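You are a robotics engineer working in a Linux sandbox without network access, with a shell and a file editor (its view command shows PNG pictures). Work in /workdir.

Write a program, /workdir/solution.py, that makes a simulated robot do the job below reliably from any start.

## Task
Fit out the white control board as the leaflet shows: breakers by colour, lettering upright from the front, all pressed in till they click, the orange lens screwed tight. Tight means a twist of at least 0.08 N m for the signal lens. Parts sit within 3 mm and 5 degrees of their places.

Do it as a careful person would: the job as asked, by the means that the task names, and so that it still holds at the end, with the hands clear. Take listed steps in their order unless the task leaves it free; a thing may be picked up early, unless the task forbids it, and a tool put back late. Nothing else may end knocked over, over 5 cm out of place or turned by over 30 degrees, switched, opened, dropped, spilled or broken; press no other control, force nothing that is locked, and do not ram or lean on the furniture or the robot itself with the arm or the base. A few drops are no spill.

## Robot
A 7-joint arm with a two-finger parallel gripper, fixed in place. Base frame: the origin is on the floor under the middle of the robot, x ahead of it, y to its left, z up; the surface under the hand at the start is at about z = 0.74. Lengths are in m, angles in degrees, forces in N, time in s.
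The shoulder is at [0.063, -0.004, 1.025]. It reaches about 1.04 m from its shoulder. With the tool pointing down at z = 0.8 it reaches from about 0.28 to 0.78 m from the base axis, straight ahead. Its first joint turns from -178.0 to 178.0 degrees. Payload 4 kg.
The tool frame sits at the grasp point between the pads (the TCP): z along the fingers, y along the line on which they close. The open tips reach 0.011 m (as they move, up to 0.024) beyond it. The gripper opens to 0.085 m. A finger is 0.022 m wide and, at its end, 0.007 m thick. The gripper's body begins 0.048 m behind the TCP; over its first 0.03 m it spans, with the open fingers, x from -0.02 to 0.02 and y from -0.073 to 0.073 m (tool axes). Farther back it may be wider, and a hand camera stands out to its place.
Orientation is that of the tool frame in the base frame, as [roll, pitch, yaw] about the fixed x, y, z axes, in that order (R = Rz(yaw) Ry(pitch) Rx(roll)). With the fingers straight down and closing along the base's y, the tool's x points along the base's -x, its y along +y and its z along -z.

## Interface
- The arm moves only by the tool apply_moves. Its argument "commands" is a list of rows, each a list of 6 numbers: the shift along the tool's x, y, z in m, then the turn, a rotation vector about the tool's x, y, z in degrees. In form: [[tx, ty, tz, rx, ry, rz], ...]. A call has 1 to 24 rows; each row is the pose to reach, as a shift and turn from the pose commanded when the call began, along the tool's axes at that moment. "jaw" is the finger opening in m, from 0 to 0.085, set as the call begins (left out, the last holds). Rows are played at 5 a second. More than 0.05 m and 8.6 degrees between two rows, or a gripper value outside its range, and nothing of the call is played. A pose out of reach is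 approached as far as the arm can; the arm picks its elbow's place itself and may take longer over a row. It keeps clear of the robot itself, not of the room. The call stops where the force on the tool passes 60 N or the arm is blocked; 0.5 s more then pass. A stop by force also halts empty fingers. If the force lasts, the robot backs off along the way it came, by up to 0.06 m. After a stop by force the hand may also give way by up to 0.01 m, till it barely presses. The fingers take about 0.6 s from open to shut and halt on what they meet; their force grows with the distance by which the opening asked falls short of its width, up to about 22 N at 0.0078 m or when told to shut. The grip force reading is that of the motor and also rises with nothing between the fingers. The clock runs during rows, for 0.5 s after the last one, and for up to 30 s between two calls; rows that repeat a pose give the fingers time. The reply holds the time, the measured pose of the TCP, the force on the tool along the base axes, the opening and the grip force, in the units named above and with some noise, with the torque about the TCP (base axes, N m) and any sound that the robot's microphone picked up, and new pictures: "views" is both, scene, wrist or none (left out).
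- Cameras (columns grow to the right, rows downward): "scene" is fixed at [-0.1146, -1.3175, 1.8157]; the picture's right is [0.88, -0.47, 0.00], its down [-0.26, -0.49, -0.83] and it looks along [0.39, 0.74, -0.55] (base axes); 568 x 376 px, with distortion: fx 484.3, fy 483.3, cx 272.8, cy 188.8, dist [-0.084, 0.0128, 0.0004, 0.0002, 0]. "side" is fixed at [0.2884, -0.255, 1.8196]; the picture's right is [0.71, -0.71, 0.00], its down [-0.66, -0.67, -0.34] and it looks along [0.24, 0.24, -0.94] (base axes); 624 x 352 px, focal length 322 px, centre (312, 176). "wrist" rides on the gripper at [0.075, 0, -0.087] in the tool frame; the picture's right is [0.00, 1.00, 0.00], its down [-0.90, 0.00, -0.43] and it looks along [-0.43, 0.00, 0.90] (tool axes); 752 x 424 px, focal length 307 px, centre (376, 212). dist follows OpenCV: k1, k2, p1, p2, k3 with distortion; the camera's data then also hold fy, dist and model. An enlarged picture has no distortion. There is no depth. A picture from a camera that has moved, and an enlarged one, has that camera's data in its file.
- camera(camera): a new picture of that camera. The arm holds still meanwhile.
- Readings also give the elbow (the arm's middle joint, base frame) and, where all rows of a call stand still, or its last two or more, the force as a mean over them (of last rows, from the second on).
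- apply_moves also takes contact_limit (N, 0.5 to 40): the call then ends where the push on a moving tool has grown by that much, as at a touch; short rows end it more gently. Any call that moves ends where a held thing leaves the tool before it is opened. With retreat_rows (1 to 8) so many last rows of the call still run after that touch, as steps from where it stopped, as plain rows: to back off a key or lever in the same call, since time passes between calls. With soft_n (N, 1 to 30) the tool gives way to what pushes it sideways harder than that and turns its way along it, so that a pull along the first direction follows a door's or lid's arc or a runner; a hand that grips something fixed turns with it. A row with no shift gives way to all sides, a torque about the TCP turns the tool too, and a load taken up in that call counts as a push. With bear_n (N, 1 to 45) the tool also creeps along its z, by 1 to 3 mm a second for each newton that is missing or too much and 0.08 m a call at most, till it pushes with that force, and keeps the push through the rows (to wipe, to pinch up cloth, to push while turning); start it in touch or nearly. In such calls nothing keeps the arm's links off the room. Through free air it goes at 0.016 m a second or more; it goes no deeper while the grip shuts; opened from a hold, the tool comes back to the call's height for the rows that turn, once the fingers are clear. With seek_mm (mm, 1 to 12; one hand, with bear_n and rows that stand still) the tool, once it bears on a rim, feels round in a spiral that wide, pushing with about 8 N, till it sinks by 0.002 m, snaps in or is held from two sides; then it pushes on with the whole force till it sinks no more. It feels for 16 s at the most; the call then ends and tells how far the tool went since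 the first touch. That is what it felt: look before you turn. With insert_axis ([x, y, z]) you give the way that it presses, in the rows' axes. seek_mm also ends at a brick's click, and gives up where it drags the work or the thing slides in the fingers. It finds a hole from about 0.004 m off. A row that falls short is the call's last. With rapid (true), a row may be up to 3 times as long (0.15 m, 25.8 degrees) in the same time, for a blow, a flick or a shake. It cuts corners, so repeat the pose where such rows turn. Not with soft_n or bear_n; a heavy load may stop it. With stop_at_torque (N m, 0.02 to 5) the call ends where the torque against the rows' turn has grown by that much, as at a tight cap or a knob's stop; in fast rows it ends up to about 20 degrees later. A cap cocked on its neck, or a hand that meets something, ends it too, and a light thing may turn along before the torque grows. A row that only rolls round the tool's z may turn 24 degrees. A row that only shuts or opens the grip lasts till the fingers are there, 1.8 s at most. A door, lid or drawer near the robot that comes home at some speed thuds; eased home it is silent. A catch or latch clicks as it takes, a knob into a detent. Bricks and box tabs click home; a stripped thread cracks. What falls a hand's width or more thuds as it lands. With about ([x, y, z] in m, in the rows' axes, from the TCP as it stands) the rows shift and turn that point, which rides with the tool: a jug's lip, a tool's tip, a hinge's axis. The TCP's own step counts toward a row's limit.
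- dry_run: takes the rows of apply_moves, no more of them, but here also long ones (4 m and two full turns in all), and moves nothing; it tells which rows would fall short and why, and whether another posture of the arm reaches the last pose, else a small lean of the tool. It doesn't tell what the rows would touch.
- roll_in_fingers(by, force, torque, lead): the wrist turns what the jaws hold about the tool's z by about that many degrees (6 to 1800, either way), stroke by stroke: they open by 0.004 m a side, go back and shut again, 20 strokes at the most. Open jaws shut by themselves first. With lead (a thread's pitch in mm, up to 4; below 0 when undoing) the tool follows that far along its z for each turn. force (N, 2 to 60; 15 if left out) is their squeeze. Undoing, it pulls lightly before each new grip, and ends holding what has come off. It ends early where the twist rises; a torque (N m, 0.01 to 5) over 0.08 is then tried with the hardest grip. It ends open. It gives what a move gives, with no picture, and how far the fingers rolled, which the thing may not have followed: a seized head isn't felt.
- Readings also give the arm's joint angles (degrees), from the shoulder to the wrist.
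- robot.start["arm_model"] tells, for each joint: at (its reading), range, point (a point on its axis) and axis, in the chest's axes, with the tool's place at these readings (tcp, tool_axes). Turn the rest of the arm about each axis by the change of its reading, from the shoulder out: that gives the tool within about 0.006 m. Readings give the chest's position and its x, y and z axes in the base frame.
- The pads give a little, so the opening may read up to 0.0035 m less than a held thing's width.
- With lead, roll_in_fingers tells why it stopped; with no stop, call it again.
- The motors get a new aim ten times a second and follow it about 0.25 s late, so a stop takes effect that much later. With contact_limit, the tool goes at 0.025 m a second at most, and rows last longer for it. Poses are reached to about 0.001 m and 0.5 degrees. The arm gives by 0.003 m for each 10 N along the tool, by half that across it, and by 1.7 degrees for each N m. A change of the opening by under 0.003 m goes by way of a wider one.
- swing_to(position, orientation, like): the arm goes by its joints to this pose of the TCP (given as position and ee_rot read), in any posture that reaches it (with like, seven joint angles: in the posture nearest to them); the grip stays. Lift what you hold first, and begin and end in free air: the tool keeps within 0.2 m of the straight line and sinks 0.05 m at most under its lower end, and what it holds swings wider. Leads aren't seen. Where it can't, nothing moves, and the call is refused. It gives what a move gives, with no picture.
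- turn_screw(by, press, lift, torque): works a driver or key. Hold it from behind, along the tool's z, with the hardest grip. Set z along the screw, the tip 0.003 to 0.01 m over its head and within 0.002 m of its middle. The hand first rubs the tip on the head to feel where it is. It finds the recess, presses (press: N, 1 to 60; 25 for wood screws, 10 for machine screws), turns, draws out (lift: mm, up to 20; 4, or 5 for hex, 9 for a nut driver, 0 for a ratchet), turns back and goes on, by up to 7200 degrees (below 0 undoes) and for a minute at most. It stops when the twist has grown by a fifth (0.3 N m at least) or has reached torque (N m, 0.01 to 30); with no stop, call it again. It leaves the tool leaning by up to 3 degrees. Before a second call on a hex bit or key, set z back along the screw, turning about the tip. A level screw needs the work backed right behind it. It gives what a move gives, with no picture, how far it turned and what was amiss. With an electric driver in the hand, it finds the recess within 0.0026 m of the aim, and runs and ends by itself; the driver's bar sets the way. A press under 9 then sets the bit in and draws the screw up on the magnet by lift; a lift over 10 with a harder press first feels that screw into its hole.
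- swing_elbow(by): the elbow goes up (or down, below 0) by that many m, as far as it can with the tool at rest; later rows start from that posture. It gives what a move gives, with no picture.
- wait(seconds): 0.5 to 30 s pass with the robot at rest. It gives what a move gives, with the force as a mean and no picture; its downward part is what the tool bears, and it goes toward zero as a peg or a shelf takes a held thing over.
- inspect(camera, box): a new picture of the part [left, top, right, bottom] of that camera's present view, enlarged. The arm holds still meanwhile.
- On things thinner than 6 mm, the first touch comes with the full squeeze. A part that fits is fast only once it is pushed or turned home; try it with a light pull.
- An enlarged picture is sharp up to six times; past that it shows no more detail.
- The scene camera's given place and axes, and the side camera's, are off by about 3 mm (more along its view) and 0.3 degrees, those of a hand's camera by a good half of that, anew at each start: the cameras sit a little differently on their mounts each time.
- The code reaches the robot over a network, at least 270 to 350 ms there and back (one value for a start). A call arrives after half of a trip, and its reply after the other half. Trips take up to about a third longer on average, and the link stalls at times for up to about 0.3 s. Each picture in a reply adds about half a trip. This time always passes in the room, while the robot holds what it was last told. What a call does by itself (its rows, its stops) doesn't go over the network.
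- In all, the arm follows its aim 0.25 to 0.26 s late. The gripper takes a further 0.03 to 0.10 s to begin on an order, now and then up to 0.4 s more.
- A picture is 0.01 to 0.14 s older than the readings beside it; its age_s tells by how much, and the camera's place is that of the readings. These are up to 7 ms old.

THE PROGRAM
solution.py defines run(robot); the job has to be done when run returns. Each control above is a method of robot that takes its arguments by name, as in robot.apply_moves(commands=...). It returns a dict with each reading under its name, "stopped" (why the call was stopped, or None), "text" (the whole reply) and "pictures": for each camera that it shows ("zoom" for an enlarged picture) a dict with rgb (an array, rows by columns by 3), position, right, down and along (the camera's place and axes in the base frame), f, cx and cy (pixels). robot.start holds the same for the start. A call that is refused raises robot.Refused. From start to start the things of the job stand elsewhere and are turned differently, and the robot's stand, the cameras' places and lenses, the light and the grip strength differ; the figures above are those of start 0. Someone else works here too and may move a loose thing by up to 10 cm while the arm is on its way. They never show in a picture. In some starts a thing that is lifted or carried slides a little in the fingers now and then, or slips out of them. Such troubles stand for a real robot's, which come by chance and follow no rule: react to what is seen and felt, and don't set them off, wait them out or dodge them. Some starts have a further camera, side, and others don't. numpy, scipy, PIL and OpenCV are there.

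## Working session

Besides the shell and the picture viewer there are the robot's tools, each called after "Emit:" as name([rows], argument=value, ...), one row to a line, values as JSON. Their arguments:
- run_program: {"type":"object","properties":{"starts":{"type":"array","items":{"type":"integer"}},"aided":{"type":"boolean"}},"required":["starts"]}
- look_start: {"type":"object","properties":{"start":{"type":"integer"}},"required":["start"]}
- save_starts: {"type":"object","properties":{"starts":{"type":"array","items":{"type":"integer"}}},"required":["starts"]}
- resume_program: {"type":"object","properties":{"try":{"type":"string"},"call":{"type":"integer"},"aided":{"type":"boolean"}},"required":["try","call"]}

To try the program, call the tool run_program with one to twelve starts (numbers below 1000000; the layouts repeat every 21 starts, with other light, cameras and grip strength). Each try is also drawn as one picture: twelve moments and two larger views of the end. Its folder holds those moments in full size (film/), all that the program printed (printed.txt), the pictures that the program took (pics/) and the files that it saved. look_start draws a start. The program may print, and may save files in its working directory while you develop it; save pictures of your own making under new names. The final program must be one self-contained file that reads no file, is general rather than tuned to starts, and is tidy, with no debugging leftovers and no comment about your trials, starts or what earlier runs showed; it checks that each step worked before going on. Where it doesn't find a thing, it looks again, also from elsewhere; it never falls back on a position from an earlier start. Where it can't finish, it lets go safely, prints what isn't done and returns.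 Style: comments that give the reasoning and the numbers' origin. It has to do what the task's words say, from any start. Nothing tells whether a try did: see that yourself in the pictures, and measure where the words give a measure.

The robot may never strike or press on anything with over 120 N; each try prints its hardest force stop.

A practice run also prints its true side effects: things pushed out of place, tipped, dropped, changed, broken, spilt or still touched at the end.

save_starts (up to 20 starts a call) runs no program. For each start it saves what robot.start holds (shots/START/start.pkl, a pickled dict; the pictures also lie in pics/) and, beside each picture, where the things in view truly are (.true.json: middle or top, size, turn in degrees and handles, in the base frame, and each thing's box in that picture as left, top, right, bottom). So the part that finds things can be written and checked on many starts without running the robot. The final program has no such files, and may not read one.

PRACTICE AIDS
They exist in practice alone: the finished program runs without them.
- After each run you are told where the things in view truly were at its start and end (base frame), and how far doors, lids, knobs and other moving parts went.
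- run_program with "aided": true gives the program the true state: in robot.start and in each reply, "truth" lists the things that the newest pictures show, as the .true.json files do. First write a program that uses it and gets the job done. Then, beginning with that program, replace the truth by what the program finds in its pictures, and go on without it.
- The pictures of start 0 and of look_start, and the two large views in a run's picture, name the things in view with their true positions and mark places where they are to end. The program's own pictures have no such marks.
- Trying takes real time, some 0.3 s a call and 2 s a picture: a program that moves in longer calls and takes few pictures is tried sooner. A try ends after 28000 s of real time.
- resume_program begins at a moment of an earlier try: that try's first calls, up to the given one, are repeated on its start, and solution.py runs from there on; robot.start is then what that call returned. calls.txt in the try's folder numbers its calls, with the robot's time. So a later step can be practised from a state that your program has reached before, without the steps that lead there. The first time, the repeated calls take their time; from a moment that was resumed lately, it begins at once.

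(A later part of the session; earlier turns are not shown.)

```bash
cd /workdir; cat src/f_plan.py
```

```text
# ---------------------------------------------------------------- planning

# Room beside the part for each finger: when picking, in tight spots, letting go.
WIDE_GAP, NARROW_GAP, RELEASE_GAP = 7.0, 3.0, 3.5
# From this far back along the fingers, the camera looks straight at the part.
STAND_OFF = 90.0


class Grips:
    """Ways to hold a part: the tool's pose in the part's frame, the width
    between the pads, a cost that grows as the hold gets less sure, how much wider
    the part is to jaws that meet it askew, and how far the pads reach over it."""

    def __init__(self, poses, widths, costs, skews, overlaps=0.0):
        self.poses = np.reshape(poses, (-1, 4, 4))
        self.widths, self.costs, self.skews, self.overlaps = np.broadcast_arrays(
            np.ravel(widths), costs, skews, overlaps)


def face_points(model, axis):
    """The flat of a side face in 2 mm cells. On the lens it is a strip up its
    wall, and under a breaker the end of its blade."""
    half, middle = ((6, 0, 12), (0, 0, -6)) if model.is_round else (model.half - 1, np.zeros(3))
    if model in BREAKERS and axis == 2:
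        half = model.pieces[1].half + 1
    lines = [[0.0] if i == axis else np.arange(1 - half[i], half[i], 2) for i in range(3)]
    return np.array(list(itertools.product(*lines))) + middle


def all_grips(model):
    """Across every pair of faces that fits the jaws, from every side in steps of
    7.5 degrees, at every offset and depth that leaves enough on the pads."""
    rows = []
    step = 3 if model.half.max() < 20 else 7
    offsets, depths = np.meshgrid(step * np.arange(-4, 5), np.arange(7.0, 28, 2))
    offsets, depths = offsets.ravel(), depths.ravel()
    for axis, sign in itertools.product((1,) if model.is_round else range(3), (1, -1)):
        low, high = model.cloud[:, axis].min(), model.cloud[:, axis].max()
        width, y = np.round(high - low), sign * np.eye(3)[axis]
        if width > 85 - 2 * WIDE_GAP or (sign < 0 and axis < 2 and len(model.twins) > 1):
            continue
        # Boxes are steered best by their long sides; breakers by their ends,
        # which also keeps the fingers away from their neighbours.
        awkward = 0.0 if axis == (0 if model in BREAKERS else 1) else 1.0
        face = face_points(model, axis)
        for z in about(y, np.arange(0, 360, 7.5)) @ (EX if axis == 2 else -EZ):
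            x = np.cross(y, z)
            across, along = face @ x, face @ z
            tips = along.min() - 2 + depths
            on_pad = (np.abs(across - offsets[:, None]) < 11) & (along < tips[:, None])
            area = np.maximum(4.0 * on_pad.sum(1), 1)
            lever = length(on_pad @ face[:, :2] * 4 / area[:, None])
            tcps = np.outer(offsets, x) + np.outer(tips - finger_tip(width), z) + sign * y * (low + high) / 2
            costs = 250 / area + lever / 12 + np.abs(offsets) / 20 + awkward
            overlaps = 2 * (tips - on_pad @ along * 4 / area)
            usable = area >= 48
            for T, cost, overlap in zip(pose(np.c_[x, y, z], tcps[usable]), costs[usable], overlaps[usable]):
                rows.append((T, width, cost, 0.0, overlap))
                # The computer fits the jaws only one way, and when that points at the
                # robot, no lean gains reach. Turned by 20 degrees, the jaws can lean.
                if model is COMPUTER and axis == 1 and cost < 2.5 and z[2] < -0.7:
                    rows += [(turned(T, about(EZ, skew), T[:3, 3] + 12 * z), width, cost + 7, 14.0, overlap)
                             for skew in (-20, 20)]
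    return Grips(*map(np.array, zip(*rows)))


GRIPS = {model: all_grips(model) for model in KINDS}


def rolled(tools, widths, part, angle):
    """Tools turned so that one finger rises, about the lower edge of the part
    under the other. That brings the wrist nearer when the jaws point at the robot."""
    y = unit(tools[:, :3, 1] * [1, 1, 0])
    edge = part - np.sign(angle) * y * widths[:, None] / 2
    return turned(tools, about(np.cross(y, EZ), angle), edge)


class Site:
    """A pose of a part, where it lies (no seat) or where it is to go, with the
    tool's pose and a cost for every grip and twin. Collisions, being slow to work
    out, are added to the cost only for grips that are in the running.
    With slack, a part already in the hand may use up the margins."""

    def __init__(self, model, T, grips, obstacles, seat=None, slack=0.0):
        self.grips, self.picking, self.slack = grips, seat is None, slack
        self.obstacles = obstacles.near(T[:3, 3], 330)
        self.tools = (T @ model.twins)[:, None] @ grips.poses
        self.costs = np.full(self.tools.shape[:2], np.inf)
        self.gaps = np.full(self.costs.shape, WIDE_GAP if self.picking else RELEASE_GAP)
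        self.checked = np.zeros(len(grips.poses), bool)
        foot = np.r_[T[:2, 3], (model.cloud @ T[2, :3]).min() + T[2, 3]]
        rise = self.tools[..., 2, :]
        tips = rise[..., 3] + finger_tip(grips.widths) * rise[..., 2] - 11 * np.abs(rise[..., 0])
        # Leaning by more than 62 degrees, the wrist would lie on the bench.
        possible = ((rise[..., 2] < -0.47) & (np.abs(rise[..., 1]) < 0.75)
                    & (tips > foot[2] + (seat.rim - seat.foot if seat else 0) + 1 - slack))
        # Lean, roll and skew do most harm where a part has to be threaded into something.
        easy = self.picking or seat.kind == 'bench'
        twin, grip = np.nonzero(possible & (easy | (grips.skews == 0)))
        most_roll = 12 if easy else 9 if seat.kind == 'frame' else 0
        for angle in [0] + [side * size for size in (3, 5, 7, 9, 12) if size <= most_roll for side in (1, -1)]:
            tools = self.tools[twin, grip]
            if angle:
                tools = rolled(tools, grips.widths[grip], foot, angle)
            stretch = np.maximum(length(wrist_of(tools)), length(wrist_of(shifted(tools, 20 * EZ))))
            good = stretch <= REACH + 3 * slack
            shallow = np.zeros(len(good))
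            if self.picking and angle:
                # The raised finger has to reach well past the part's rounded edge.
                overlap = grips.overlaps[grip] - grips.widths[grip] * np.sin(np.radians(abs(angle)))
                good &= overlap > 7.5
                shallow = 20 / np.maximum(overlap, 1)
            good[good] = reachable(tools[good], 3 * slack)
            done, tools = (twin[good], grip[good]), tools[good]
            bend, roll, droop = wrist_joints(tools)
            self.tools[done] = tools
            self.costs[done] = ((angle_between(tools[:, :3, 2], -EZ) / (40 if easy else 24)) ** 2
                                + (2 + abs(angle) / 3) * (angle != 0) * (1 if easy else 2) + shallow[good]
                                + np.abs(roll) / 400 + np.maximum(np.abs(roll) - 135, 0) / 30
                                + np.maximum(20 - droop, 0) / 8 + np.maximum(-tools[:, 2, 0], 0)
                                + np.maximum(bend - 95, 0) / 13 + np.maximum(stretch[good] - 705, 0) / 20)
            # A degree of roll gains 5.4 mm at the most.
            left = ~good & (stretch > REACH) & (stretch < REACH + 5.4 * (most_roll + abs(angle)))
            twin, grip = twin[left], grip[left]
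            if not len(twin):
                break

    def like(self, tool, mm, degrees):
        """Which of the tool's poses are that near to a given one."""
        cosine = (np.sum(self.tools[..., :3, :3] * tool[:3, :3], (-1, -2)) - 1) / 2
        return (length(self.tools[..., :3, 3] - tool[:3, 3]) < mm) & (cosine > np.cos(np.radians(degrees)))

    def crowding(self, tools, width, gap):
        """The cost of how near the hand comes to things, on its way in and out too."""
        hand = finger_boxes(width) + hand_boxes(width + 2 * gap)
        room = self.obstacles.clearance(hand, tools)
        way = [(hand, shifted(tools, up * EZ)) for up in (15, 35, 60)]
        if self.picking:
            way += [(boxes, tools @ pose(p=-back * EZ))
                    for boxes, back in ((hand, 20), (hand, 50), (hand_boxes(85), STAND_OFF))]
        for boxes, passing in way:
            free = room > 1 - self.slack
            room[free] = np.minimum(room[free], self.obstacles.clearance(boxes, within_reach(passing[free])))
        return np.where(room > 1 - self.slack, 2.5 * np.maximum(1 - room / 6, 0) ** 2, np.inf)

    def check(self, indices):
        wanted = np.zeros_like(self.checked)
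        wanted[indices] = True
        wanted &= ~self.checked
        self.checked |= wanted
        widths = self.grips.widths + self.grips.skews
        for width in np.unique(widths[wanted]):
            these = np.nonzero(np.isfinite(self.costs) & wanted & (widths == width))
            cost = self.crowding(self.tools[these], width, WIDE_GAP if self.picking else RELEASE_GAP)
            if self.picking:
                tight = np.nonzero(cost > 1.5)[0]
                narrow = self.crowding(self.tools[these][tight], width, NARROW_GAP) + 1.5
                better = tight[narrow < cost[tight]]
                self.gaps[these[0][better], these[1][better]] = NARROW_GAP
                cost[tight] = np.minimum(cost[tight], narrow)
            self.costs[these] += cost


class Move:
    """The cheapest grip that serves both at the start and at the end. Its cost
    is infinite if there is none under the limit."""

    def __init__(self, part, seat, start, end, limit=np.inf):
        self.part, self.seat = part, seat
        while True:
            totals = start.grips.costs + start.costs.min(0) + end.costs.min(0)
            totals[totals >= limit] = np.inf
            order = np.argsort(totals)[:120]
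            best, self.cost = order[0], totals[order[0]]
            if not self or (start.checked[best] and end.checked[best]):
                break
            for site in (start, end):
                site.check(order[np.isfinite(totals[order])])
        self.own_cost = self.cost
        twin = start.costs[:, best].argmin()
        self.tool, self.grip = start.tools[twin, best], start.grips.poses[best]
        self.width, self.skew = start.grips.widths[best], start.grips.skews[best]
        self.opening = self.width + self.skew + 2 * start.gaps[twin, best]

    def __bool__(self):
        return bool(np.isfinite(self.cost))


class Planner:
    """Chooses the next move: straight to the seat where that is easy, else by way
    of a stop to change the grip, else a neighbour out of the way."""

    # A plain move costs about 2, and one that costs under 9 is still easy.
    PLAIN, EASY, REGRIP = 2.0, 9.0, 2.5

    def __init__(self, world):
        self.world = world
        # After trouble, a sure hold counts for more against lean and reach, and
        # poses in which the fingers have missed are shunned.
        self.caution, self.misses = 1.0, []

    def lying(self, part, *ignored):
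        grips = GRIPS[part.model]
        grips = Grips(grips.poses, grips.widths, grips.costs * self.caution, grips.skews, grips.overlaps)
        site = Site(part.model, part.pose, grips, self.world.obstacles(part, *ignored))
        for tool in self.misses:
            site.costs[site.like(tool, 10, 12)] += 2
        return site

    def arriving(self, seat, *ignored, grips=None, slack=0.0):
        return Site(seat.model, self.world.board @ seat.pose, grips or GRIPS[seat.model],
                    self.world.obstacles(*ignored), seat, slack)

    def touching(self, model, T, *but, gap=1.0):
        """The loose parts that a part in that pose would come so near to."""
        return [other for other in self.world.loose() if other not in but
                and other.boxes().clearance(model.boxes, T[None], gap)[0] < gap]

    def carried(self, part):
        """The parts that lean or lie on this one: they touch it, and are more
        askew or well above it."""
        def askew(T):
            return np.degrees(np.arccos(min(np.abs(T[2, :3]).max(), 1)))

        return [other for other in self.touching(part.model, part.pose, part, gap=2.5)
                if askew(other.pose) > max(askew(part.pose), 20) and other.model in BREAKERS
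                or other.centre[2] > part.centre[2] + 15 and askew(other.pose) > 5]

    def free_holders(self, model, near, *but):
        seats = holder_seats(model) if model in BREAKERS else []
        poses = [self.world.board @ seat.pose for seat in seats]
        return [(seat, length(T[:3, 3] - near) / 400) for seat, T in zip(seats, poses)
                if not self.touching(model, T, *but, gap=4)]

    def stops(self, model, near, *but):
        """Free places to set a part down in, as (seat, cost), the cheapest first:
        empty holders, the wood beside the plate, the table in front of it."""
        spots = np.array([(x, side * y, WOOD_TOP) for x in (10, 50, 90, 130)
                          for y in (240, 290, 340) for side in (1, -1)]
                         + [(x, y, TABLE_TOP) for x in (-170, -210) for y in range(-300, 301, 100)])
        points = place(self.world.board, spots)
        others = sum((part.boxes() for part in self.world.parts if part not in but), Boxes())
        marks = np.r_[others.corners().reshape(-1, 3), others.poses[:, :3, 3]]
        room = length((points[:, None] - marks)[..., :2]).min(1, initial=999)
        costs = np.maximum(70 - room, 0) / 15 + length(points - near) / 400
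        costs[(room < length(model.half[:2]) + 15) | (length(points[:, :2]) < 380)] = np.inf
        found = self.free_holders(model, near, *but)
        for index in np.argsort(costs)[:3]:
            x, y, z = spots[index]
            for side in SIDES[:(2 if model.is_round else 4) if len(model.twins) > 1 else None]:
                upright, level = side[2, 2] > 0.5, abs(side[2, 2]) > 0.5
                # Tall ways to stand are shaky, a breaker's blade most of all; the lens rolls.
                shaky = 1.5 * max(np.ptp(model.cloud @ side[2]) / (2 * model.half.min()) - 1.3, 0)
                shaky += 9 * (model in BREAKERS and upright) + 6 * (model.is_round and not upright)
                found += [(Seat('bench', model, x, y, z, z, about(EZ, yaw) @ side), costs[index] + shaky)
                          for yaw in range(0, 360 // len(model.twins) if level else 360, 30)]
        return sorted((entry for entry in found if np.isfinite(entry[1])), key=lambda entry: entry[1])

    def by_a_stop(self, part, start, ends, limit):
        """The first leg of the cheapest way by a stop to one of the ends, which
        are (site, further cost). It bears the cost of the whole way."""
        best = None
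        for stop, cost in self.stops(part.model, part.centre, part):
            cost += self.REGRIP
            if cost + 2 * self.PLAIN > limit:
                break
            first = Move(part, stop, start, self.arriving(stop, part), limit - cost - self.PLAIN)
            if first:
                first.cost += cost
                again = self.lying(Part(part.model, self.world.board @ stop.pose, []), part)
                first.cost += min(Move(part, stop, again, end, limit - first.cost - more).cost + more
                                  for end, more in ends)
                if first:
                    best, limit = first, first.cost
        return best

    def way(self, part, seat):
        """The best first move that gets this part on its way to the seat, or None."""
        start, end = self.lying(part), self.arriving(seat, part)
        direct = Move(part, seat, start, end)
        # Each stop that the part has made raises the bar for another.
        limit = direct.cost - 3 * part.stops
        if limit < self.EASY:
            return direct
        if not Move(part, seat, start, start):
            return None
        move = self.by_a_stop(part, start, [(end, 0.0)], limit) or direct
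        if not move:
            # Between its neighbours a breaker goes in only from above, so one
            # that lies badly is first turned round and then stood in a holder.
            holders = sorted(self.free_holders(part.model, part.centre, part), key=lambda entry: entry[1])
            ends = [(self.arriving(holder, part), cost) for holder, cost in holders[::3]]
            move = ends and self.by_a_stop(part, start, ends, np.inf)
        return move

    def aside(self, part):
        """The cheapest move that takes a part to a free place, or None."""
        start, best, limit = self.lying(part), None, np.inf
        if not Move(part, None, start, start):
            return None
        for stop, cost in self.stops(part.model, part.centre):
            # A breaker left lying would have to be stood up later.
            cost += 6 * (part.model in BREAKERS and stop.kind == 'bench')
            move = cost + self.PLAIN < limit and Move(part, stop, start, self.arriving(stop, part), limit - cost)
            if move:
                best, limit = move, move.cost + cost
        return best

    def adjust(self, move):
        """The same move with the newest poses, by the best grip near the one
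        planned. It fails if that has become much worse."""
        part = move.part
        start = self.lying(part)
        start.costs[~start.like(move.tool, 20, 16)] = np.inf
        return Move(part, move.seat, start, self.arriving(move.seat, part), move.own_cost + 3)

    def next_move(self, seat):
        """The move that brings this seat's filling on, or None if no grip serves."""
        parts = [part for part in self.world.loose() if part.model is seat.model]
        home = self.world.board @ seat.pose
        blockers = self.touching(seat.model, home)
        if not blockers:
            # Parts that stand straight and clear of others go first.
            parts.sort(key=lambda part: (part.stops == 0, round(1 - part.pose[2, 2], 2)
                                         + length(part.centre - home[:3, 3]) / 1000))
            for part in parts:
                move = not self.carried(part) and self.way(part, seat)
                if move:
                    return move
            blockers = [other for part in parts for other in self.carried(part)]
            for gap, (model, T) in itertools.product((12, 45), [(p.model, p.pose) for p in parts] + [(seat.model, home)]):
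                blockers += self.touching(model, T, *parts, *blockers, gap=gap)
        for other in blockers:
            move = self.way(other, seat) if other in parts else self.aside(other)
            if move:
                return move
        for part in parts if not self.touching(seat.model, home) else ():
            move = self.way(part, seat)
            if move:
                return move
        return None
```

```bash
cd /workdir; cat src/g_hand.py
```

```text
# ------------------------------------------------------------- the handling

# The held part is measured with its foot this far above the rim.
HOVER = 14.0
# The lens takes two turns of 3 mm from where it first sits on its thread.
THREAD_LEAD, THREAD_DEPTH, THREAD_TURN = 3.0, 7.0, 720.0
# Nearly twice the 0.08 N m asked, since readings are noisy by 0.02.
TIGHT = 0.15


def held_pose(model, expected, view, world, doubt):
    """Where a part is between the pads, which fix three of its six freedoms. One
    picture hardly tells depth, so the pose that asks for the least slide is
    favoured: none, then straight down, then any. Doubt takes that favour away."""
    fingers = finger_boxes(view.opening).at(view.tool)
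    labels = view.scenery.copy()
    for part in world.parts:
        view.fill(labels, place(part.pose, part.model.pieces[0].cloud), part.model.pieces[0].colour)
    # Here the fingers are the background, not something that hides the part.
    labels[view.fingers > 0] = COLOUR['black']
    view.fingers[:] = 0
    R = view.tool[:3, :3]
    axes = np.kron(np.eye(2), R)

    def score(poses):
        return evidence(model, poses, [(view, labels)])[0] / (model.weights.sum() / 4)

    def judge(rough, sigmas, reaches, credit):
        T, share = refine(model, rough, axes @ firm(*sigmas) @ axes.T, [view], fingers, reaches)
        return score(T[None])[0] + 2 * share + credit * (1 - doubt), T

    down = unit(R[:, ::2] @ -R[2, ::2])
    sunk = shifted(expected, np.arange(-3, 16, 0.5)[:, None] * down)
    sunk = sunk[score(sunk).argmax()]
    askew, _ = climb(np.array([expected, sunk]), score, world.rng, np.array([4, 0, 4, 0, 10, 0]), R)
    near, far = (1.5, 1, 0.7, 0.7), (3, 2, 1.5, 1, 0.7, 0.7)
    results = [judge(expected, (0.2, 0.3, 0.6, 0.5, 0.5, 0.5), near, 1.0),
               judge(sunk, (0.3, 0.3, 3, 0.5, 0.7, 0.5), far, 0.65)]
    results += [judge(rough, (4, 0.4, 4, 0.7, 8, 0.7), far, 0.0) for rough in (expected, askew)]
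    if doubt and model in BREAKERS:
        results.append(judge(expected @ BLADE_TURNS[1], (1, 0.3, 1, 0.5, 2, 0.5), far, 0.5))
    return max(results, key=lambda result: result[0])[1]


class Hand:
    """Moves of the hand that know about the bench and about the part held."""

    def __init__(self, arm, world, mount, tint):
        self.arm, self.world, self.mount, self.tint = arm, world, mount, tint
        self.planner = Planner(world)
        self.part, self.grip, self.width, self.skew = None, None, 0.0, 0.0
        # How far the lens has been turned since it was set on its socket.
        self.wound = 0.0

    def view(self):
        """The picture that came with the last move."""
        arm = self.arm
        view = View(arm.reply['pictures']['wrist'], arm.pose, arm.opening, self.mount)
        view.settle(self.world.board, self.world.leaflet, self.tint)
        return view

    def held(self):
        """Where the part in the fingers is."""
        return self.arm.pose @ inverse(self.grip)

    def height(self, seat):
        """How far the lowest point of the part held is above its place in the seat."""
        return place(self.held(), self.part.model.cloud)[:, 2].min() - self.world.board[2, 3] - seat.foot

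    def holds_well(self):
        """The pads give up to 3.5 mm; a part caught askew holds them further apart."""
        return -4.5 < self.arm.opening - self.width < 2.5 + self.skew

    def check_hold(self):
        if self.part and not self.holds_well():
            raise Trouble('the fingers are %.0f mm apart, not %.0f' % (self.arm.opening, self.width))

    # Through the air

    def route(self, goal, opening):
        """Rows that go up, across above the tallest thing, and down; the way across
        is drawn up and back as far as the leaflet demands. Empty if none is free."""
        arm, world = self.arm, self.world
        load = hand_boxes(max(opening, arm.opening))
        if self.part:
            load += self.part.model.boxes.at(inverse(self.grip))
        level = max([part.boxes().corners()[..., 2].max() for part in world.parts] + [world.board[2, 3] + 30])
        things = world.leaflet + Boxes(pose(p=(level - 50) * EZ), (2000, 2000, 50))
        ends = [within_reach(shifted(T, max(level + 14 - load.at(T).corners()[..., 2].min(), 0) * EZ))
                for T in (arm.aim, goal)]
        wanted = things.clearance(load, np.array(ends), 20).min() - 2
        best = (0.5, None)
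        for up, back in sorted(itertools.product((0, 30, 80, 160, 280), (0, 50, 110, 200)), key=sum):
            vias = [within_reach(shifted(T, (-min(back, max(T[0, 3] - 400, 0)), 0, up))) for T in ends]
            stations, path = [ends[0]] + vias * bool(up or back) + [ends[1]], []
            for A, B in zip(stations, stations[1:]):
                path += list(within_reach(line(A, B, wrist_joints(A)[1])))
            path = np.array(path)
            halfway = pose(path[:, :3, :3], (path + np.r_[ends[0][None], path[:-1]])[:, :3, 3] / 2)
            room = things.clearance(load, np.r_[path, halfway], 20).min()
            if room > best[0] and reachable(path, 8).all():
                best = (room, path)
                if room >= wanted:
                    break
        if best[1] is None:
            return []
        # Rows cut corners, so the hand pauses where it turns from or to a plumb line.
        rise = list(line(arm.aim, ends[0])) + [ends[0]] if difference(arm.aim, ends[0])[0] > 1 else []
        fall = [ends[1]] + list(line(ends[1], goal)) if difference(ends[1], goal)[0] > 1 else []
        return rise + list(best[1]) + fall

    def travel(self, goal, jaw=None, picture=False):
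        """Go there; if the arm's posture is in the way, by way of a plain one."""
        arm = self.arm
        goal = within_reach(goal)
        if not reachable(goal, 8):
            raise Trouble('the wrist cannot bend that way')
        for second_try in (False, True):
            if second_try or arm.twisted() > 80:
                arm.unwind()
            path = self.route(goal, jaw or 0)
            stopped = arm.play(path, hold=2, jaw=jaw, picture=picture) if path else 'no way within reach'
            if stopped and 'reach' not in stopped:
                raise Trouble(stopped)
            self.check_hold()
            if not stopped and difference(arm.pose, goal)[0] < 8:
                arm.take_bearing()
                return
        raise Trouble(stopped or 'the hand did not get there')

    def look_from(self, goal):
        self.travel(goal, jaw=85, picture=True)
        return self.view()

    def let_go(self):
        """Open a little, and make sure of that."""
        arm = self.arm
        opening = min(max(arm.opening, self.width) + 2 * RELEASE_GAP, 85)
        for _ in range(3):
            arm.set_jaw(opening)
            if arm.opening > opening - 2.5:
                break
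        self.part = None

    def leave(self, T):
        """Let go of the part held, which is then in that pose, and rise from it."""
        part = self.part
        self.let_go()
        part.pose, part.views = T, []
        self.world.parts.append(part)
        self.rise()

    def rise(self, by=45.0):
        self.arm.move(within_reach(shifted(self.arm.aim, by * EZ)))

    # Picking

    def pick(self, move):
        """From the stand-off down to the part, feeling the way, and shut the fingers."""
        arm = self.arm
        self.width, self.skew = move.width, move.skew
        stopped = arm.move(within_reach(move.tool @ pose(p=-50 * EZ)), step=20, jaw=move.opening)
        for back in (28, 0):
            if not stopped:
                arm.take_bearing()
                stopped = arm.move(within_reach(move.tool @ pose(p=-back * EZ)), step=4.5, contact_limit=6)
        short = difference(arm.pose, move.tool)[0]
        if stopped and short > 2.5:
            fault = 'the fingers met something %.0f mm short of the grip' % short
        else:
            # 8 mm short of the width is the full squeeze.
            arm.set_jaw(move.width - 12)
            fault = not self.holds_well() and 'the fingers shut to %.0f mm, not %.0f' % (arm.opening, move.width)
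        if fault:
            self.planner.misses.append(move.tool)
            arm.set_jaw(max(move.opening, arm.opening + RELEASE_GAP))
            arm.move(within_reach(arm.aim @ pose(p=-25 * EZ)))
            raise Trouble(fault)
        # The pads square and centre the part, so only a miss along them stays in the
        # grip. If they stand a millimetre wide, it has wedged between them as it lay.
        grip = inverse(move.part.pose) @ move.tool if arm.opening > move.width + 0.6 else move.grip
        miss = (inverse(move.tool) @ arm.pose)[:3, 3] * [1, 0, 1]
        self.part, self.grip = move.part, grip @ pose(p=miss)
        self.world.parts.remove(move.part)

    def hook(self, part, opening):
        """A tool pose just behind a part, and the way to draw it from there: towards
        the robot, or as nearly so as there is room for the hand."""
        world, hand = self.world, hand_boxes(opening)
        inward = unit((SHOULDER - part.centre) * [1, 1, 0])
        for veer, lean in itertools.product((0, 45, -45, 90, -90, 135, -135, 180), range(0, 55, 9)):
            way = about(EZ, veer) @ inward
            tips = part.centre - np.arange(10, 90, 2)[:, None] * way
            tips[:, 2] = np.maximum(world.floor(tips) + 3 + 11 * np.sin(np.radians(lean)), part.centre[2] - 6)
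            tools = pose(tool_down(bearing(inward), -lean), tips) @ pose(p=-finger_tip(opening) * EZ)
            tool = tools[np.argmax(part.boxes().clearance(hand, tools) > 4)]
            passes = shifted(tool, np.array([0 * way, 12 * way, 30 * EZ]))
            if reachable(passes).all() and world.obstacles(part).clearance(hand, passes).min() > 1:
                return tool, way
        raise Trouble('neither a grip nor a fingertip reaches it')

    def draw_in(self, part):
        """Slide a part that no grip reaches by some 40 mm, with the fingertips."""
        arm, opening = self.arm, 0.6 * part.model.half[0]
        tool, way = self.hook(part, opening)
        self.travel(shifted(tool, 30 * EZ), jaw=opening)
        if not self.push(line(arm.aim, tool, step=4), 6):
            self.push(line(arm.aim, shifted(tool, 45 * way), step=3), 8)
            arm.move(within_reach(shifted(arm.aim, -4 * way)))

    # Placing

    def home(self, seat):
        """The tool's pose that puts the part, as it is held, into the seat."""
        if seat.kind == 'socket':
            stroke = self.stroke(self.grip, seat.foot + THREAD_DEPTH)
            if not len(stroke):
                raise Trouble('it is held so that it cannot be turned')
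            return shifted(stroke[0], -THREAD_DEPTH * EZ)
        site = self.planner.arriving(seat, grips=Grips(self.grip, self.width, 0, self.skew), slack=1.5)
        site.check([0])
        costs = site.costs[:, 0] + [difference(T, self.arm.aim)[1] / 200 for T in site.tools[:, 0]]
        if np.isinf(costs.min()):
            raise Trouble('it is held so that the hand would be in the way')
        return site.tools[costs.argmin(), 0]

    def bring(self, seat, doubt):
        """Hover over the seat with the hold freshly measured; returns home."""
        home = self.home(seat)
        for _ in range(3):
            self.travel(shifted(home, (seat.rim - seat.foot + HOVER) * EZ), picture=True)
            self.grip = inverse(held_pose(self.part.model, self.held(), self.view(), self.world, doubt)) @ self.arm.pose
            before, home = home, self.home(seat)
            shift, twist = difference(before, home)
            if shift < 6 and twist < 8:
                return home
        raise Trouble('it keeps moving in the fingers')

    def push(self, path, limit):
        """Go along the path till the push has grown to limit. True at a touch."""
        stopped = self.arm.play(path, contact_limit=limit)
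        if stopped and 'force' not in stopped:
            raise Trouble(stopped)
        self.check_hold()
        return bool(stopped)

    def lower(self, seat, home, limit):
        """Line up in steps just over the rim, then sink slowly till the push reaches
        limit: a stop comes 0.25 s late, which at 2 mm a row is some 5 N more."""
        arm = self.arm
        arm.sounds.clear()
        for above in (9, 5.5, 3.5, 2.5, 1.5):
            if self.push(line(arm.aim, shifted(home, (seat.rim - seat.foot + above) * EZ), step=3), limit):
                return
            arm.take_bearing()
            if above < 6 and length(arm.pose[:2, 3] - home[:2, 3]) < (2 if seat.kind == 'bench' else 0.35):
                break
        if not self.push(line(arm.aim, shifted(home, -7 * EZ), step=2), limit):
            self.bear_down(limit)

    def bear_down(self, limit):
        self.push(line(self.arm.aim, shifted(self.arm.aim, -14 * EZ), step=1.5), limit)

    def feel_in(self):
        """Let the robot feel round for the opening, pressing plumb."""
        arm = self.arm
        arm.play([arm.aim], hold=2, bear_n=10, seek_mm=4, insert_axis=(-arm.aim[2, :3]).tolist())
        arm.aim = arm.pose
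        self.check_hold()

    def insert(self, seat):
        """Put the part into a frame, slot or holder. True if it clicked; False if
        it is in but didn't. Parts click at 4 to 5 N; a rim takes 15 N before the
        part tips in the fingers."""
        arm = self.arm
        for doubt in (0.0, 0.5, 1.0):
            self.lower(seat, self.bring(seat, doubt), 4 if seat.kind == 'holder' else 8)
            if not arm.heard('snap') and self.height(seat) > 3:
                self.feel_in()
            if not arm.heard('snap') and self.height(seat) < 3 and seat.kind != 'holder':
                self.bear_down(14)
            # Where the reach made the hand tilt the part, only one edge can go home.
            tilted = angle_between(self.held()[:3, 2], EZ) > 2.5
            if arm.heard('snap') or (self.height(seat) < 3 and (seat.kind == 'holder' or tilted or doubt)):
                return arm.heard('snap')
            print('  it stopped %.1f mm short without a click; lifting it to measure again' % self.height(seat))
        raise Trouble('it does not go in')

    def set_down(self, seat):
        home = self.home(seat)
        self.travel(shifted(home, 25 * EZ))
        self.lower(seat, home, 3)

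    def put_back(self):
        """Set the part held down in a free place, as it is held; failing that, lower
        it on to whatever is under it."""
        grips = Grips(self.grip, self.width, 0, self.skew)
        choices = []
        for stop, cost in self.planner.stops(self.part.model, self.held()[:3, 3]):
            if stop.kind == 'bench':
                site = self.planner.arriving(stop, grips=grips, slack=1.5)
                site.check([0])
                choices.append((cost + site.costs.min(), stop))
        cost, stop = min(choices, key=lambda choice: choice[0], default=(np.inf, None))
        # However badly it is held by now, it has to be carried down.
        self.skew = max(self.skew, self.arm.opening - self.width)
        try:
            if np.isinf(cost):
                raise Trouble('no free place suits the way it is held')
            self.set_down(stop)
        except Trouble as trouble:
            print('  trouble:', trouble)
            depth = self.held()[2, 3] - self.world.board[2, 3] - TABLE_TOP
            self.arm.move(within_reach(shifted(self.arm.aim, -depth * EZ)), step=3, contact_limit=3)
        self.leave(self.held())

    def press(self, part):
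        """Press on the middle of a part with the shut fingertips. True if it clicks."""
        arm, model = self.arm, part.model
        top = place(part.pose, model.top * EZ[None])[0]
        outward = np.cross(-EZ, unit(top * [1, 1, 0]))
        heading = bearing(part.pose[:, 0])
        tools = np.array([pose(about(outward, lean) @ tool_down(heading + yaw), top) @ pose(p=-finger_tip(0) * EZ)
                          for lean in range(0, 31, 3) for yaw in (0, 180, 90, 270)])
        good = (reachable(shifted(tools, 15 * EZ)) & reachable(shifted(tools, -10 * EZ))
                & (self.world.obstacles(part).clearance(hand_boxes(0), shifted(tools, -2 * EZ)) > 1))
        if not good.any():
            raise Trouble('the fingertips cannot get at it')
        tool = tools[good.argmax()]
        self.travel(shifted(tool, 22 * EZ), jaw=0)
        arm.sounds.clear()
        self.push(line(arm.aim, shifted(tool, -16 * EZ), step=2), 18)
        self.rise(30)
        return arm.heard('snap') and not arm.heard('pop')

    # Screwing

    def set_on_socket(self, seat):
        for doubt in (0.0, 0.5, 1.0):
            self.lower(seat, self.bring(seat, doubt), 3)
            if self.height(seat) > THREAD_DEPTH + 2.5:
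                self.feel_in()
            if self.height(seat) < THREAD_DEPTH + 2.5:
                self.wound = 0.0
                return
            print('  it stopped %.1f mm high; lifting it to measure again' % (self.height(seat) - THREAD_DEPTH))
        raise Trouble('it does not go over the socket')

    def stroke(self, grip, foot):
        """The longest run of tool poses, 8 degrees apart and clockwise from above,
        that the hand can go through round the socket with that grip on the lens."""
        world = self.world
        lens = world.board @ pose(about(EZ, -np.arange(0, 360, 8.0)), (*SOCKET, foot - LENS.foot))
        tools = lens @ grip
        others = world.obstacles(*[part for part in world.parts if part.model is LENS])
        room = others.clearance(hand_boxes(2 * (LENS.half[0] + RELEASE_GAP)), shifted(tools, -2 * EZ))
        good = (room > 1) & reachable(tools) & reachable(shifted(tools, 10 * EZ), 3)
        runs = [list(run) for ok, run in itertools.groupby(range(2 * len(good)), lambda i: good[i % len(good)]) if ok]
        return tools[np.array(max(runs, key=len, default=[]), int)[:len(good)] % len(good)]

    def grip_lens(self, lens, foot):
        """Grip the lens on its socket, with the wrist wound back and as upright as
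        the arm's reach allows a stroke of 80 degrees."""
        arm = self.arm
        self.width, self.skew = 2 * LENS.half[0], 0.0
        grips = [pose(about(EY, pitch) @ TOOL_DOWN, (0, 0, LENS.foot + 6.5 + 11 * np.sin(np.radians(abs(pitch)))))
                 @ pose(p=-finger_tip(self.width) * EZ) for size in range(0, 33, 4) for pitch in (size, -size)]
        grip = next((grip for grip in grips if len(self.stroke(grip, foot)) > 10), None)
        if grip is None:
            raise Trouble('the hand has no room to turn it')
        stroke = self.stroke(grip, foot)
        here = np.argmin([difference(T, arm.aim)[1] for T in stroke])
        shift, twist = difference(stroke[here], arm.aim)
        if self.part:
            self.let_go()
        if shift < 15 and twist < 7:
            # Leaning as before, the open fingers go back round the lens.
            stopped = arm.play([T for A, B in zip([arm.aim, *stroke[here:0:-1]], stroke[here::-1])
                                for T in line(A, B)], hold=1)
        else:
            self.rise(40)
            self.travel(shifted(stroke[0], 40 * EZ), jaw=self.width + 2 * RELEASE_GAP)
            stopped = arm.move(stroke[0], step=4, contact_limit=6)
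        if stopped:
            raise Trouble(stopped)
        arm.set_jaw(self.width - 12)
        self.part, self.grip = lens, grip
        self.check_hold()

    def twist(self):
        """The torque with which the lens resists being screwed on, about its axis."""
        arm = self.arm
        lever = (arm.pose[:3, 3] - place(self.world.board, np.array([[*SOCKET, 0]]))[0]) / 1000
        return arm.reply['moment'][2] + np.cross(lever, arm.force)[2]

    def wind(self, seat, angles, **options):
        """Turn the lens through these angles, following its thread with a light push
        from a millimetre of the arm's give. True if the twist ends that early."""
        arm = self.arm
        level = pose(arm.aim[:3, :3], np.r_[arm.aim[:2, 3], arm.pose[2, 3] - 1])
        path = shifted(turned(level, about(EZ, -angles), (self.world.board @ seat.pose)[:3, 3]),
                       -np.outer(THREAD_LEAD * angles / 360, EZ))
        stopped = arm.play(path, **options)
        self.check_hold()
        self.wound += angles[np.argmin([difference(T, arm.pose)[1] for T in path])]
        return bool(stopped)

    def is_tight(self, seat):
        """Turn on by half degrees. True once the twist holds with the hand at rest."""
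        arm = self.arm
        for angle in [0] + [0.5] * 16:
            arm.play([turned(arm.aim, about(EZ, -angle), (self.world.board @ seat.pose)[:3, 3])], hold=3)
            self.check_hold()
            if self.twist() > TIGHT:
                return True
        return False

    def screw(self, seat, lens):
        """Turn the lens on its socket, stroke by stroke, till it is tight."""
        if not self.part:
            self.grip_lens(lens, seat.foot + max(THREAD_DEPTH - THREAD_LEAD * self.wound / 360, 1))
        limit, jams = self.wound + 2 * THREAD_TURN, 0
        while self.wound < limit and jams < 3:
            stroke = self.stroke(self.grip, seat.foot + self.height(seat))
            left = 8 * (len(stroke) - 1 - np.argmin([difference(T, self.arm.aim)[1] for T in stroke] or [0]))
            # A stop comes 0.25 s late and the seat is stiff, so the end is met slowly.
            angles = [0.0]
            while angles[-1] < left:
                angles.append(angles[-1] + np.clip(abs(self.wound + angles[-1] - THREAD_TURN - 20) / 25, 1, 8))
            if left > 0 and self.wind(seat, np.minimum(angles[1:], left), stop_at_torque=TIGHT):
                if self.wound > THREAD_TURN - 200 or self.height(seat) < 2:
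                    if self.is_tight(seat):
                        return
                    continue
                # Stiff so early, it is cocked: ease it off and let it settle.
                jams += 1
                self.wind(seat, -np.arange(5.0, 21, 5))
            self.grip_lens(lens, seat.foot + max(self.height(seat), 0))
        raise Trouble('it jams on its thread' if jams > 2 else 'it does not come tight')
```

```bash
cd /workdir; cat src/h_job.py; cat dev/rec.py dev/x_drop.py
```

```text
# ------------------------------------------------------------------ the job

# Where the camera sits in the tool's frame, as stated.
CAMERA = np.array([75.0, 0.0, -87.0])
# Camera places in the board's frame, with the hand's yaw and pitch. Together they
# cover the table, and the hand's half turn among them calibrates the mount.
SURVEY = [((28, 320, 360), -90, -20), ((28, 80, 340), -90, -15), ((-12, 0, 330), -180, -12),
          ((28, -80, 340), -270, -15), ((28, -320, 360), -270, -20)]
CLOSER = [((x, y, 250), -180, -15) for x, ys in ((-150, (-400, -150, 150, 400)), (100, (400, 200, -200, -400)))
          for y in ys]


def lookout(eye, yaw, pitch):
    """The tool's pose that puts the camera at eye; a pitch of -25 looks plumb."""
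    R = tool_down(yaw, pitch)
    return within_reach(pose(R, eye - R @ CAMERA))


def lookouts(board, spots):
    return [lookout(place(board, np.array([eye]))[0], yaw, pitch) for eye, yaw, pitch in spots]


class Job:
    def __init__(self, robot):
        self.robot, self.arm = robot, Arm(robot)
        self.hand = self.world = None
        # Where the part in work was last, and how many of each kind no search has found.
        self.last_seen, self.lost = None, dict.fromkeys(KINDS, 0)

    def find_board(self):
        """From high up, then from five nearer places: the board, the mount, the parts."""
        arm = self.arm

        def view():
            return View(arm.reply['pictures']['wrist'], arm.pose, arm.opening, mount)

        arm.move(within_reach(shifted(arm.aim, max(SAFE_HEIGHT - arm.aim[2, 3], 0) * EZ)), jaw=85)
        for x, y in ((620, 0), (560, 250), (560, -250), (480, 0)):
            arm.swing_to(lookout(np.array([x, y, 1270]), -180, -25))
            arm.play([arm.aim], hold=1, picture=True)
            picture = arm.reply['pictures']['wrist']
            mount = pose(p=camera_axes(picture).T @ (1000 * np.array(picture['position']) - arm.pose[:3, 3]))
            views = [view()]
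            match, board = spot_board(views[0])
            if match > 0.55:
                break
        else:
            raise Trouble('the board is not in sight')
        tint = views[0].settle(board, Boxes(), None)
        for goal in lookouts(board, SURVEY):
            if arm.play(within_reach(line(arm.aim, goal, arm.roll)), hold=2, picture=True):
                raise Trouble(arm.stopped)
            arm.take_bearing()
            views.append(view())
            views[-1].settle(board, Boxes(), tint)
        board, mount, share = calibrate(views, board, mount)
        if share < 0.25:
            raise Trouble("the board's edges are not where they should be")
        leaflet = find_leaflet(views, board)
        for each in views:
            each.settle(board, leaflet, tint)
        self.world = World(board, leaflet)
        self.hand = Hand(arm, self.world, mount, tint)
        self.world.search_all(views)

    def unfound(self):
        return [model for model in KINDS if self.world.missing(model) > self.lost[model]]

    def look_round(self, near=None, everywhere=False):
        """Look at the place of some trouble, and on till no part is missing: over
        the whole table, then closer."""
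        world, views, goals = self.world, [], []
        if near is not None:
            goals = [lookout(np.r_[near[:2] + shift, world.board[2, 3] + 260], bearing(-near) + yaw, -20)
                     for shift, yaw in (((-40, -70), 40), ((-40, 70), -40), ((-20, 0), 0))]
        # Two views settle a pose much better than one.
        least = len(goals) + len(SURVEY) if everywhere else 2
        for goal in goals + lookouts(world.board, SURVEY + CLOSER):
            try:
                views.append(self.hand.look_from(goal))
            except Trouble as trouble:
                print('  no look from there:', trouble)
                continue
            world.review(views[-1], near=near if len(views) < 3 else None)
            if len(views) > 1:
                world.search_all(views[-3:])
            # A part that lies on its side or face shows only its body's colour.
            for model in self.unfound() if len(views) > 2 else ():
                if model.pieces[0].colour != model.key:
                    world.search(model, views[-3:], model.pieces[0].colour)
            if len(views) >= least and not self.unfound():
                break
        self.lost = {model: world.missing(model) for model in KINDS}

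    def out_of_grasp(self, seat):
        """With no grip to be had, look again the first time; from then on, shift
        what lies in the seat, or else the part itself."""
        hand, world = self.hand, self.world
        parts = (hand.planner.touching(seat.model, world.board @ seat.pose)
                 + [part for part in world.loose() if part.model is seat.model])
        self.last_seen = parts[0].centre
        if hand.planner.caution > 1:
            print('  sliding the %s' % parts[0].model.name)
            hand.draw_in(parts[0])
        return Trouble('no grip reaches it')

    def approach(self, seat):
        """Plan a move and look at its part from the stand-off, till the two agree."""
        hand, world = self.hand, self.world
        for _ in range(5):
            move = hand.planner.next_move(seat)
            if not move:
                raise self.out_of_grasp(seat)
            part, self.last_seen = move.part, move.part.centre
            try:
                view = hand.look_from(move.tool @ pose(p=-STAND_OFF * EZ))
            except Trouble:
                hand.planner.misses.append(move.tool)
                raise
            world.review(view, but=part)
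            if not world.refit(part, view):
                world.parts.remove(part)
                raise Trouble('the %s is not where it was' % part.model.name)
            world.search_all([view])
            move = hand.planner.adjust(move)
            if move:
                return move
        raise Trouble('the plan does not settle')

    def carry(self, move):
        """Pick a part and leave it in the move's seat, fast if it is one of the leaflet's."""
        hand, part, seat = self.hand, move.part, move.seat
        print('%s%s' % (seat, '' if seat in SEATS else ', on the way'))
        hand.pick(move)
        part.stops += 1
        if seat.kind == 'socket':
            hand.set_on_socket(seat)
            self.fasten(part, seat)
            return
        clicked = hand.set_down(seat) if seat.kind == 'bench' else hand.insert(seat)
        hand.leave(self.world.board @ seat.pose)
        if seat in SEATS and clicked and not self.arm.heard('pop'):
            part.seat = seat
        elif seat in SEATS:
            self.fasten(part, seat)

    def fasten(self, part, seat):
        """Screw or press home a part that sits in its seat."""
        hand, world = self.hand, self.world
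        self.last_seen = (world.board @ seat.pose)[:3, 3]
        if seat.kind != 'socket':
            part.pressed = True
            if not hand.press(part):
                raise Trouble('it did not click')
        else:
            try:
                hand.screw(seat, part)
            finally:
                # Once on its thread, the lens must not be lifted, whatever has happened.
                hand.let_go()
                hand.rise()
                world.parts += [part] * (part not in world.parts)
                part.pose = world.board @ seat.pose
        part.pose, part.views, part.seat = world.board @ seat.pose, [], seat

    def recover(self):
        """After trouble: empty the hand safely and bring it clear."""
        hand = self.hand
        if hand.part and self.arm.opening > hand.width - 4.5:
            hand.put_back()
            self.last_seen = self.world.parts[-1].centre
            return
        if hand.part:
            self.last_seen = hand.held()[:3, 3]
            hand.let_go()
        hand.rise()

    def is_filled(self, seat):
        return self.world is not None and any(part.seat is seat for part in self.world.parts)

    def fill(self, seat):
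        """Work at one seat till it is done, six things have gone wrong, or more moves
        have been made than any regrip and clearing of neighbours takes."""
        world, planner, troubles, near = self.world, self.hand.planner, 0, None
        for _ in range(14):
            if self.is_filled(seat) or troubles > 5:
                break
            try:
                self.arm.raise_elbow()
                if near is not None or self.unfound():
                    self.look_round(near, everywhere=troubles % 3 == 2)
                near = None
                if not any(part.model is seat.model for part in world.loose()):
                    print('  no %s is to be seen' % seat.model.name)
                    break
                part = world.sitting_in(seat)
                if part and not part.pressed:
                    self.fasten(part, seat)
                else:
                    self.carry(self.approach(seat))
            except (Trouble, self.robot.Refused) as trouble:
                print('  trouble:', trouble)
                troubles += 1
                planner.caution += 0.4
                self.recover()
                near = self.last_seen
        planner.caution, planner.misses = 1.0, []

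    def inspect(self):
        """Look at the board from three sides. A part that no view bears out counts
        as missing, and is looked for again."""
        world = self.world
        views = [self.hand.look_from(goal) for goal in lookouts(world.board, SURVEY[1:4])]
        for part in [part for part in world.parts if part.seat]:
            marks = [mark for mark in (world.agreement(part, part.pose, view) for view in views) if mark is not None]
            if marks and max(marks) < 0:
                print('  the %s is not in its place' % part.model.name)
                world.parts.remove(part)

    def work(self):
        """The leaflet's steps in their order; what is then still open, once more."""
        self.find_board()
        for _ in range(2):
            self.lost = dict.fromkeys(KINDS, 0)
            for seat in SEATS:
                self.fill(seat)
            self.inspect()
            if all(self.is_filled(seat) for seat in SEATS):
                return


def run(robot):
    job = Job(robot)
    try:
        job.work()
    except (Trouble, robot.Refused) as trouble:
        print('Stopped:', trouble)
        if job.hand and job.hand.part:
            job.recover()
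    undone = [seat for seat in SEATS if not job.is_filled(seat)]
    for seat in undone:
        print('Not done:', seat)
    if not undone:
        print('All %d parts are in.' % len(SEATS))


# ---- dev only
import pickle as _pk, time as _time
np.set_printoptions(precision=1, suppress=True, linewidth=200)
class _Rec:
    def __init__(s, robot):
        s._r = robot; s.Refused = robot.Refused; s._n = 0; s._f = open('log.pkl', 'wb'); s.truth = None; s.t = 0
        s.start = s._keep('start', {}, robot.start)
    def _keep(s, name, kw, r):
        q = dict(r); s.t = r.get('time', s.t)
        if r.get('pictures'):
            q['pictures'] = {k: dict(v, rgb=cv2.imencode('.png', v['rgb'])[1].tobytes()) for k, v in r['pictures'].items() if k in ('wrist', 'zoom')}
        _pk.dump((name, kw, q), s._f); s._f.flush(); s._n += 1
        if r.get('truth'): s.truth = r['truth']
        return {k: v for k, v in r.items() if k != 'truth'}
    def mark(s, *a):
        _pk.dump(('mark', a, {}), s._f); s._f.flush()
    def __getattr__(s, name):
        f = getattr(s._r, name)
        return lambda **kw: s._keep(name, kw, f(**kw))
_R = [None]; _log = open('dev.txt', 'w'); _print = print
def _say(*a):
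    _print('[%d %.0f]' % (_R[0]._n - 1, _R[0].t), *a, file=_log, flush=True)
def print(*a):
    _say(*a)
    if str(a[0]).startswith(('  trouble', 'Stopped', 'Not done', 'All', '  it ', '  no', '  the', '  sl')): _print(*a)
def _wrap(cls, name, after):
    f = getattr(cls, name)
    def g(self, *a, **k):
        r = f(self, *a, **k); after(self, r, *a, **k); return r
    setattr(cls, name, g)
def _rel(A, B, T):
    return np.r_[T[:3, :3].T @ (B[:3, 3] - A[:3, 3]), T[:3, :3].T @ turn_vector(B[:3, :3] @ A[:3, :3].T)]
def _true(h):
    tr = _R[0].truth
    if not tr: return ''
    m = h.part.model; P = h.held(); mid = place(P, np.array([[0, 0, (m.top + m.foot) / 2]]))[0]
    t = min(tr, key=lambda t: length(mid - 1e3 * np.array(t['centre'])))
    return 'TRUE %s tilt %d/%.0f' % (h.arm.pose[:3, :3].T @ (1e3 * np.array(t['centre']) - mid), t['tilt'], angle_between(P[:3, 2], EZ))
_held_pose = held_pose; _H = [None]
def held_pose(model, expected, view, world, doubt):
    T = _held_pose(model, expected, view, world, doubt); h = _H[0]
    _say('    hold doubt', doubt, _rel(expected, T, h.arm.pose), 'open %.1f' % h.arm.opening, _true(h))
    _R[0].mark('hold', KINDS.index(model), T, expected, h.mount, world.board, h.tint)
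    return T
_wrap(Hand, '__init__', lambda h, r, *a: _H.__setitem__(0, h))
_wrap(Arm, 'unwind', lambda a, r: print('  the arm unwound', np.round(a.reply['joint angles'])))
_wrap(Hand, 'wind', lambda h, r, seat, *a, **k: _say('    wound %.0f h %.1f twist %.2f' % (h.wound, h.height(seat), h.twist()), h.arm.force, r, h.arm.sounds))
_wrap(Hand, 'is_tight', lambda h, r, seat: print('  the lens: wound %.0f h %.1f twist %.2f' % (h.wound, h.height(seat), h.twist()), r, h.arm.sounds))
_wrap(Hand, 'press', lambda h, r, part: print('  it was pressed', part.model.name, r))
_wrap(Hand, 'feel_in', lambda h, r: print('  it was felt in', h.part.model.name, h.arm.sounds))
_agree = World.agreement
def _agree2(w, part, T, view):
    r = _agree(w, part, T, view)
    if r is not None and r < 1.2: _say('      agree', part.model.name, '%.2f' % r, 'seated' * bool(part.seat))
    return r
World.agreement = _agree2
def _low(h, r, seat=None, home=None, *a):
    if h.part:
        S = h.world.board @ seat.pose if isinstance(seat, Seat) else h._S
        h._S = S
        _say('    at', (h.held()[:3, 3] - S[:3, 3]), 'tilt %.1f' % angle_between(h.held()[:3, 2], S[:3, 2]), 'F', h.arm.force, 'M', h.arm.reply['moment'], h.arm.sounds, (h.arm.stopped or '')[:40], 'lean %.0f' % angle_between(h.arm.pose[:3, 2], -EZ))
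for _n in ('lower', 'bear_down', 'feel_in'): _wrap(Hand, _n, _low)
_refit = World.refit
def _refit2(w, part, view):
    before = part.pose; r = _refit(w, part, view)
    _say('    refit', part.model.name, r, _rel(before, part.pose, np.eye(4)), len(part.views), np.round(w.last, 2).tolist(), 'at', part.centre - w.board[:3, 3], 'tilt %.0f' % angle_between(part.pose[:3, 2], EZ))
    return r
World.refit = _refit2
_search = World.search
def _search2(w, model, views, colour=None):
    n = len(w.parts); _search(w, model, views, colour)
    for p in w.parts[n:]: _say('    found', model.name, p.centre - w.board[:3, 3], 'tilt %.0f' % angle_between(p.pose[:3, 2], EZ), len(p.views))
World.search = _search2
_wrap(Hand, 'pick', lambda h, r, m: _say('    picked cost %.1f w %.0f/%.0f lean %.0f open %.1f' % (m.own_cost, m.width, m.opening, angle_between(m.tool[:3, 2], -EZ), h.arm.opening), 'miss', _rel(m.tool, h.arm.pose, m.tool), 'F', h.arm.force, 'j', np.round(h.arm.reply['joint angles'])))
_run = run
def run(robot):
    t = _time.time(); c = _time.process_time()
    r = _R[0] = _Rec(robot)
    try: _run(r)
    finally: _print('calls', r._n, 'sim %.0f real %.0f cpu %.0f' % (r.t, _time.time() - t, _time.process_time() - c))
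_rng = [None]; _travel = Hand.travel; _fresh = [False]
_wrap(Hand, 'pick', lambda h, r, m: _fresh.__setitem__(0, True))
def _travel2(h, goal, jaw=None, picture=False):
    _rng[0] = _rng[0] or np.random.default_rng(int(abs(h.world.board[0, 3] * 1e6)))
    fresh, _fresh[0] = _fresh[0], False
    if h.part and fresh and _rng[0].random() < 0.25:
        path = h.route(within_reach(goal), 0)
        if len(path) > 4:
            k = int(_rng[0].integers(len(path) // 3, len(path) - 1))
            h.arm.play(path[:k], hold=1)
            h.arm.play(path[k:k + 2], jaw=h.width + 8)
            h.arm.set_jaw(h.width - 12)
            raise Trouble('DEV drop %s at %s' % (h.part.model.name, (h.held()[:3, 3] - h.world.board[:3, 3]).round()))
    return _travel(h, goal, jaw, picture)
Hand.travel = _travel2
```

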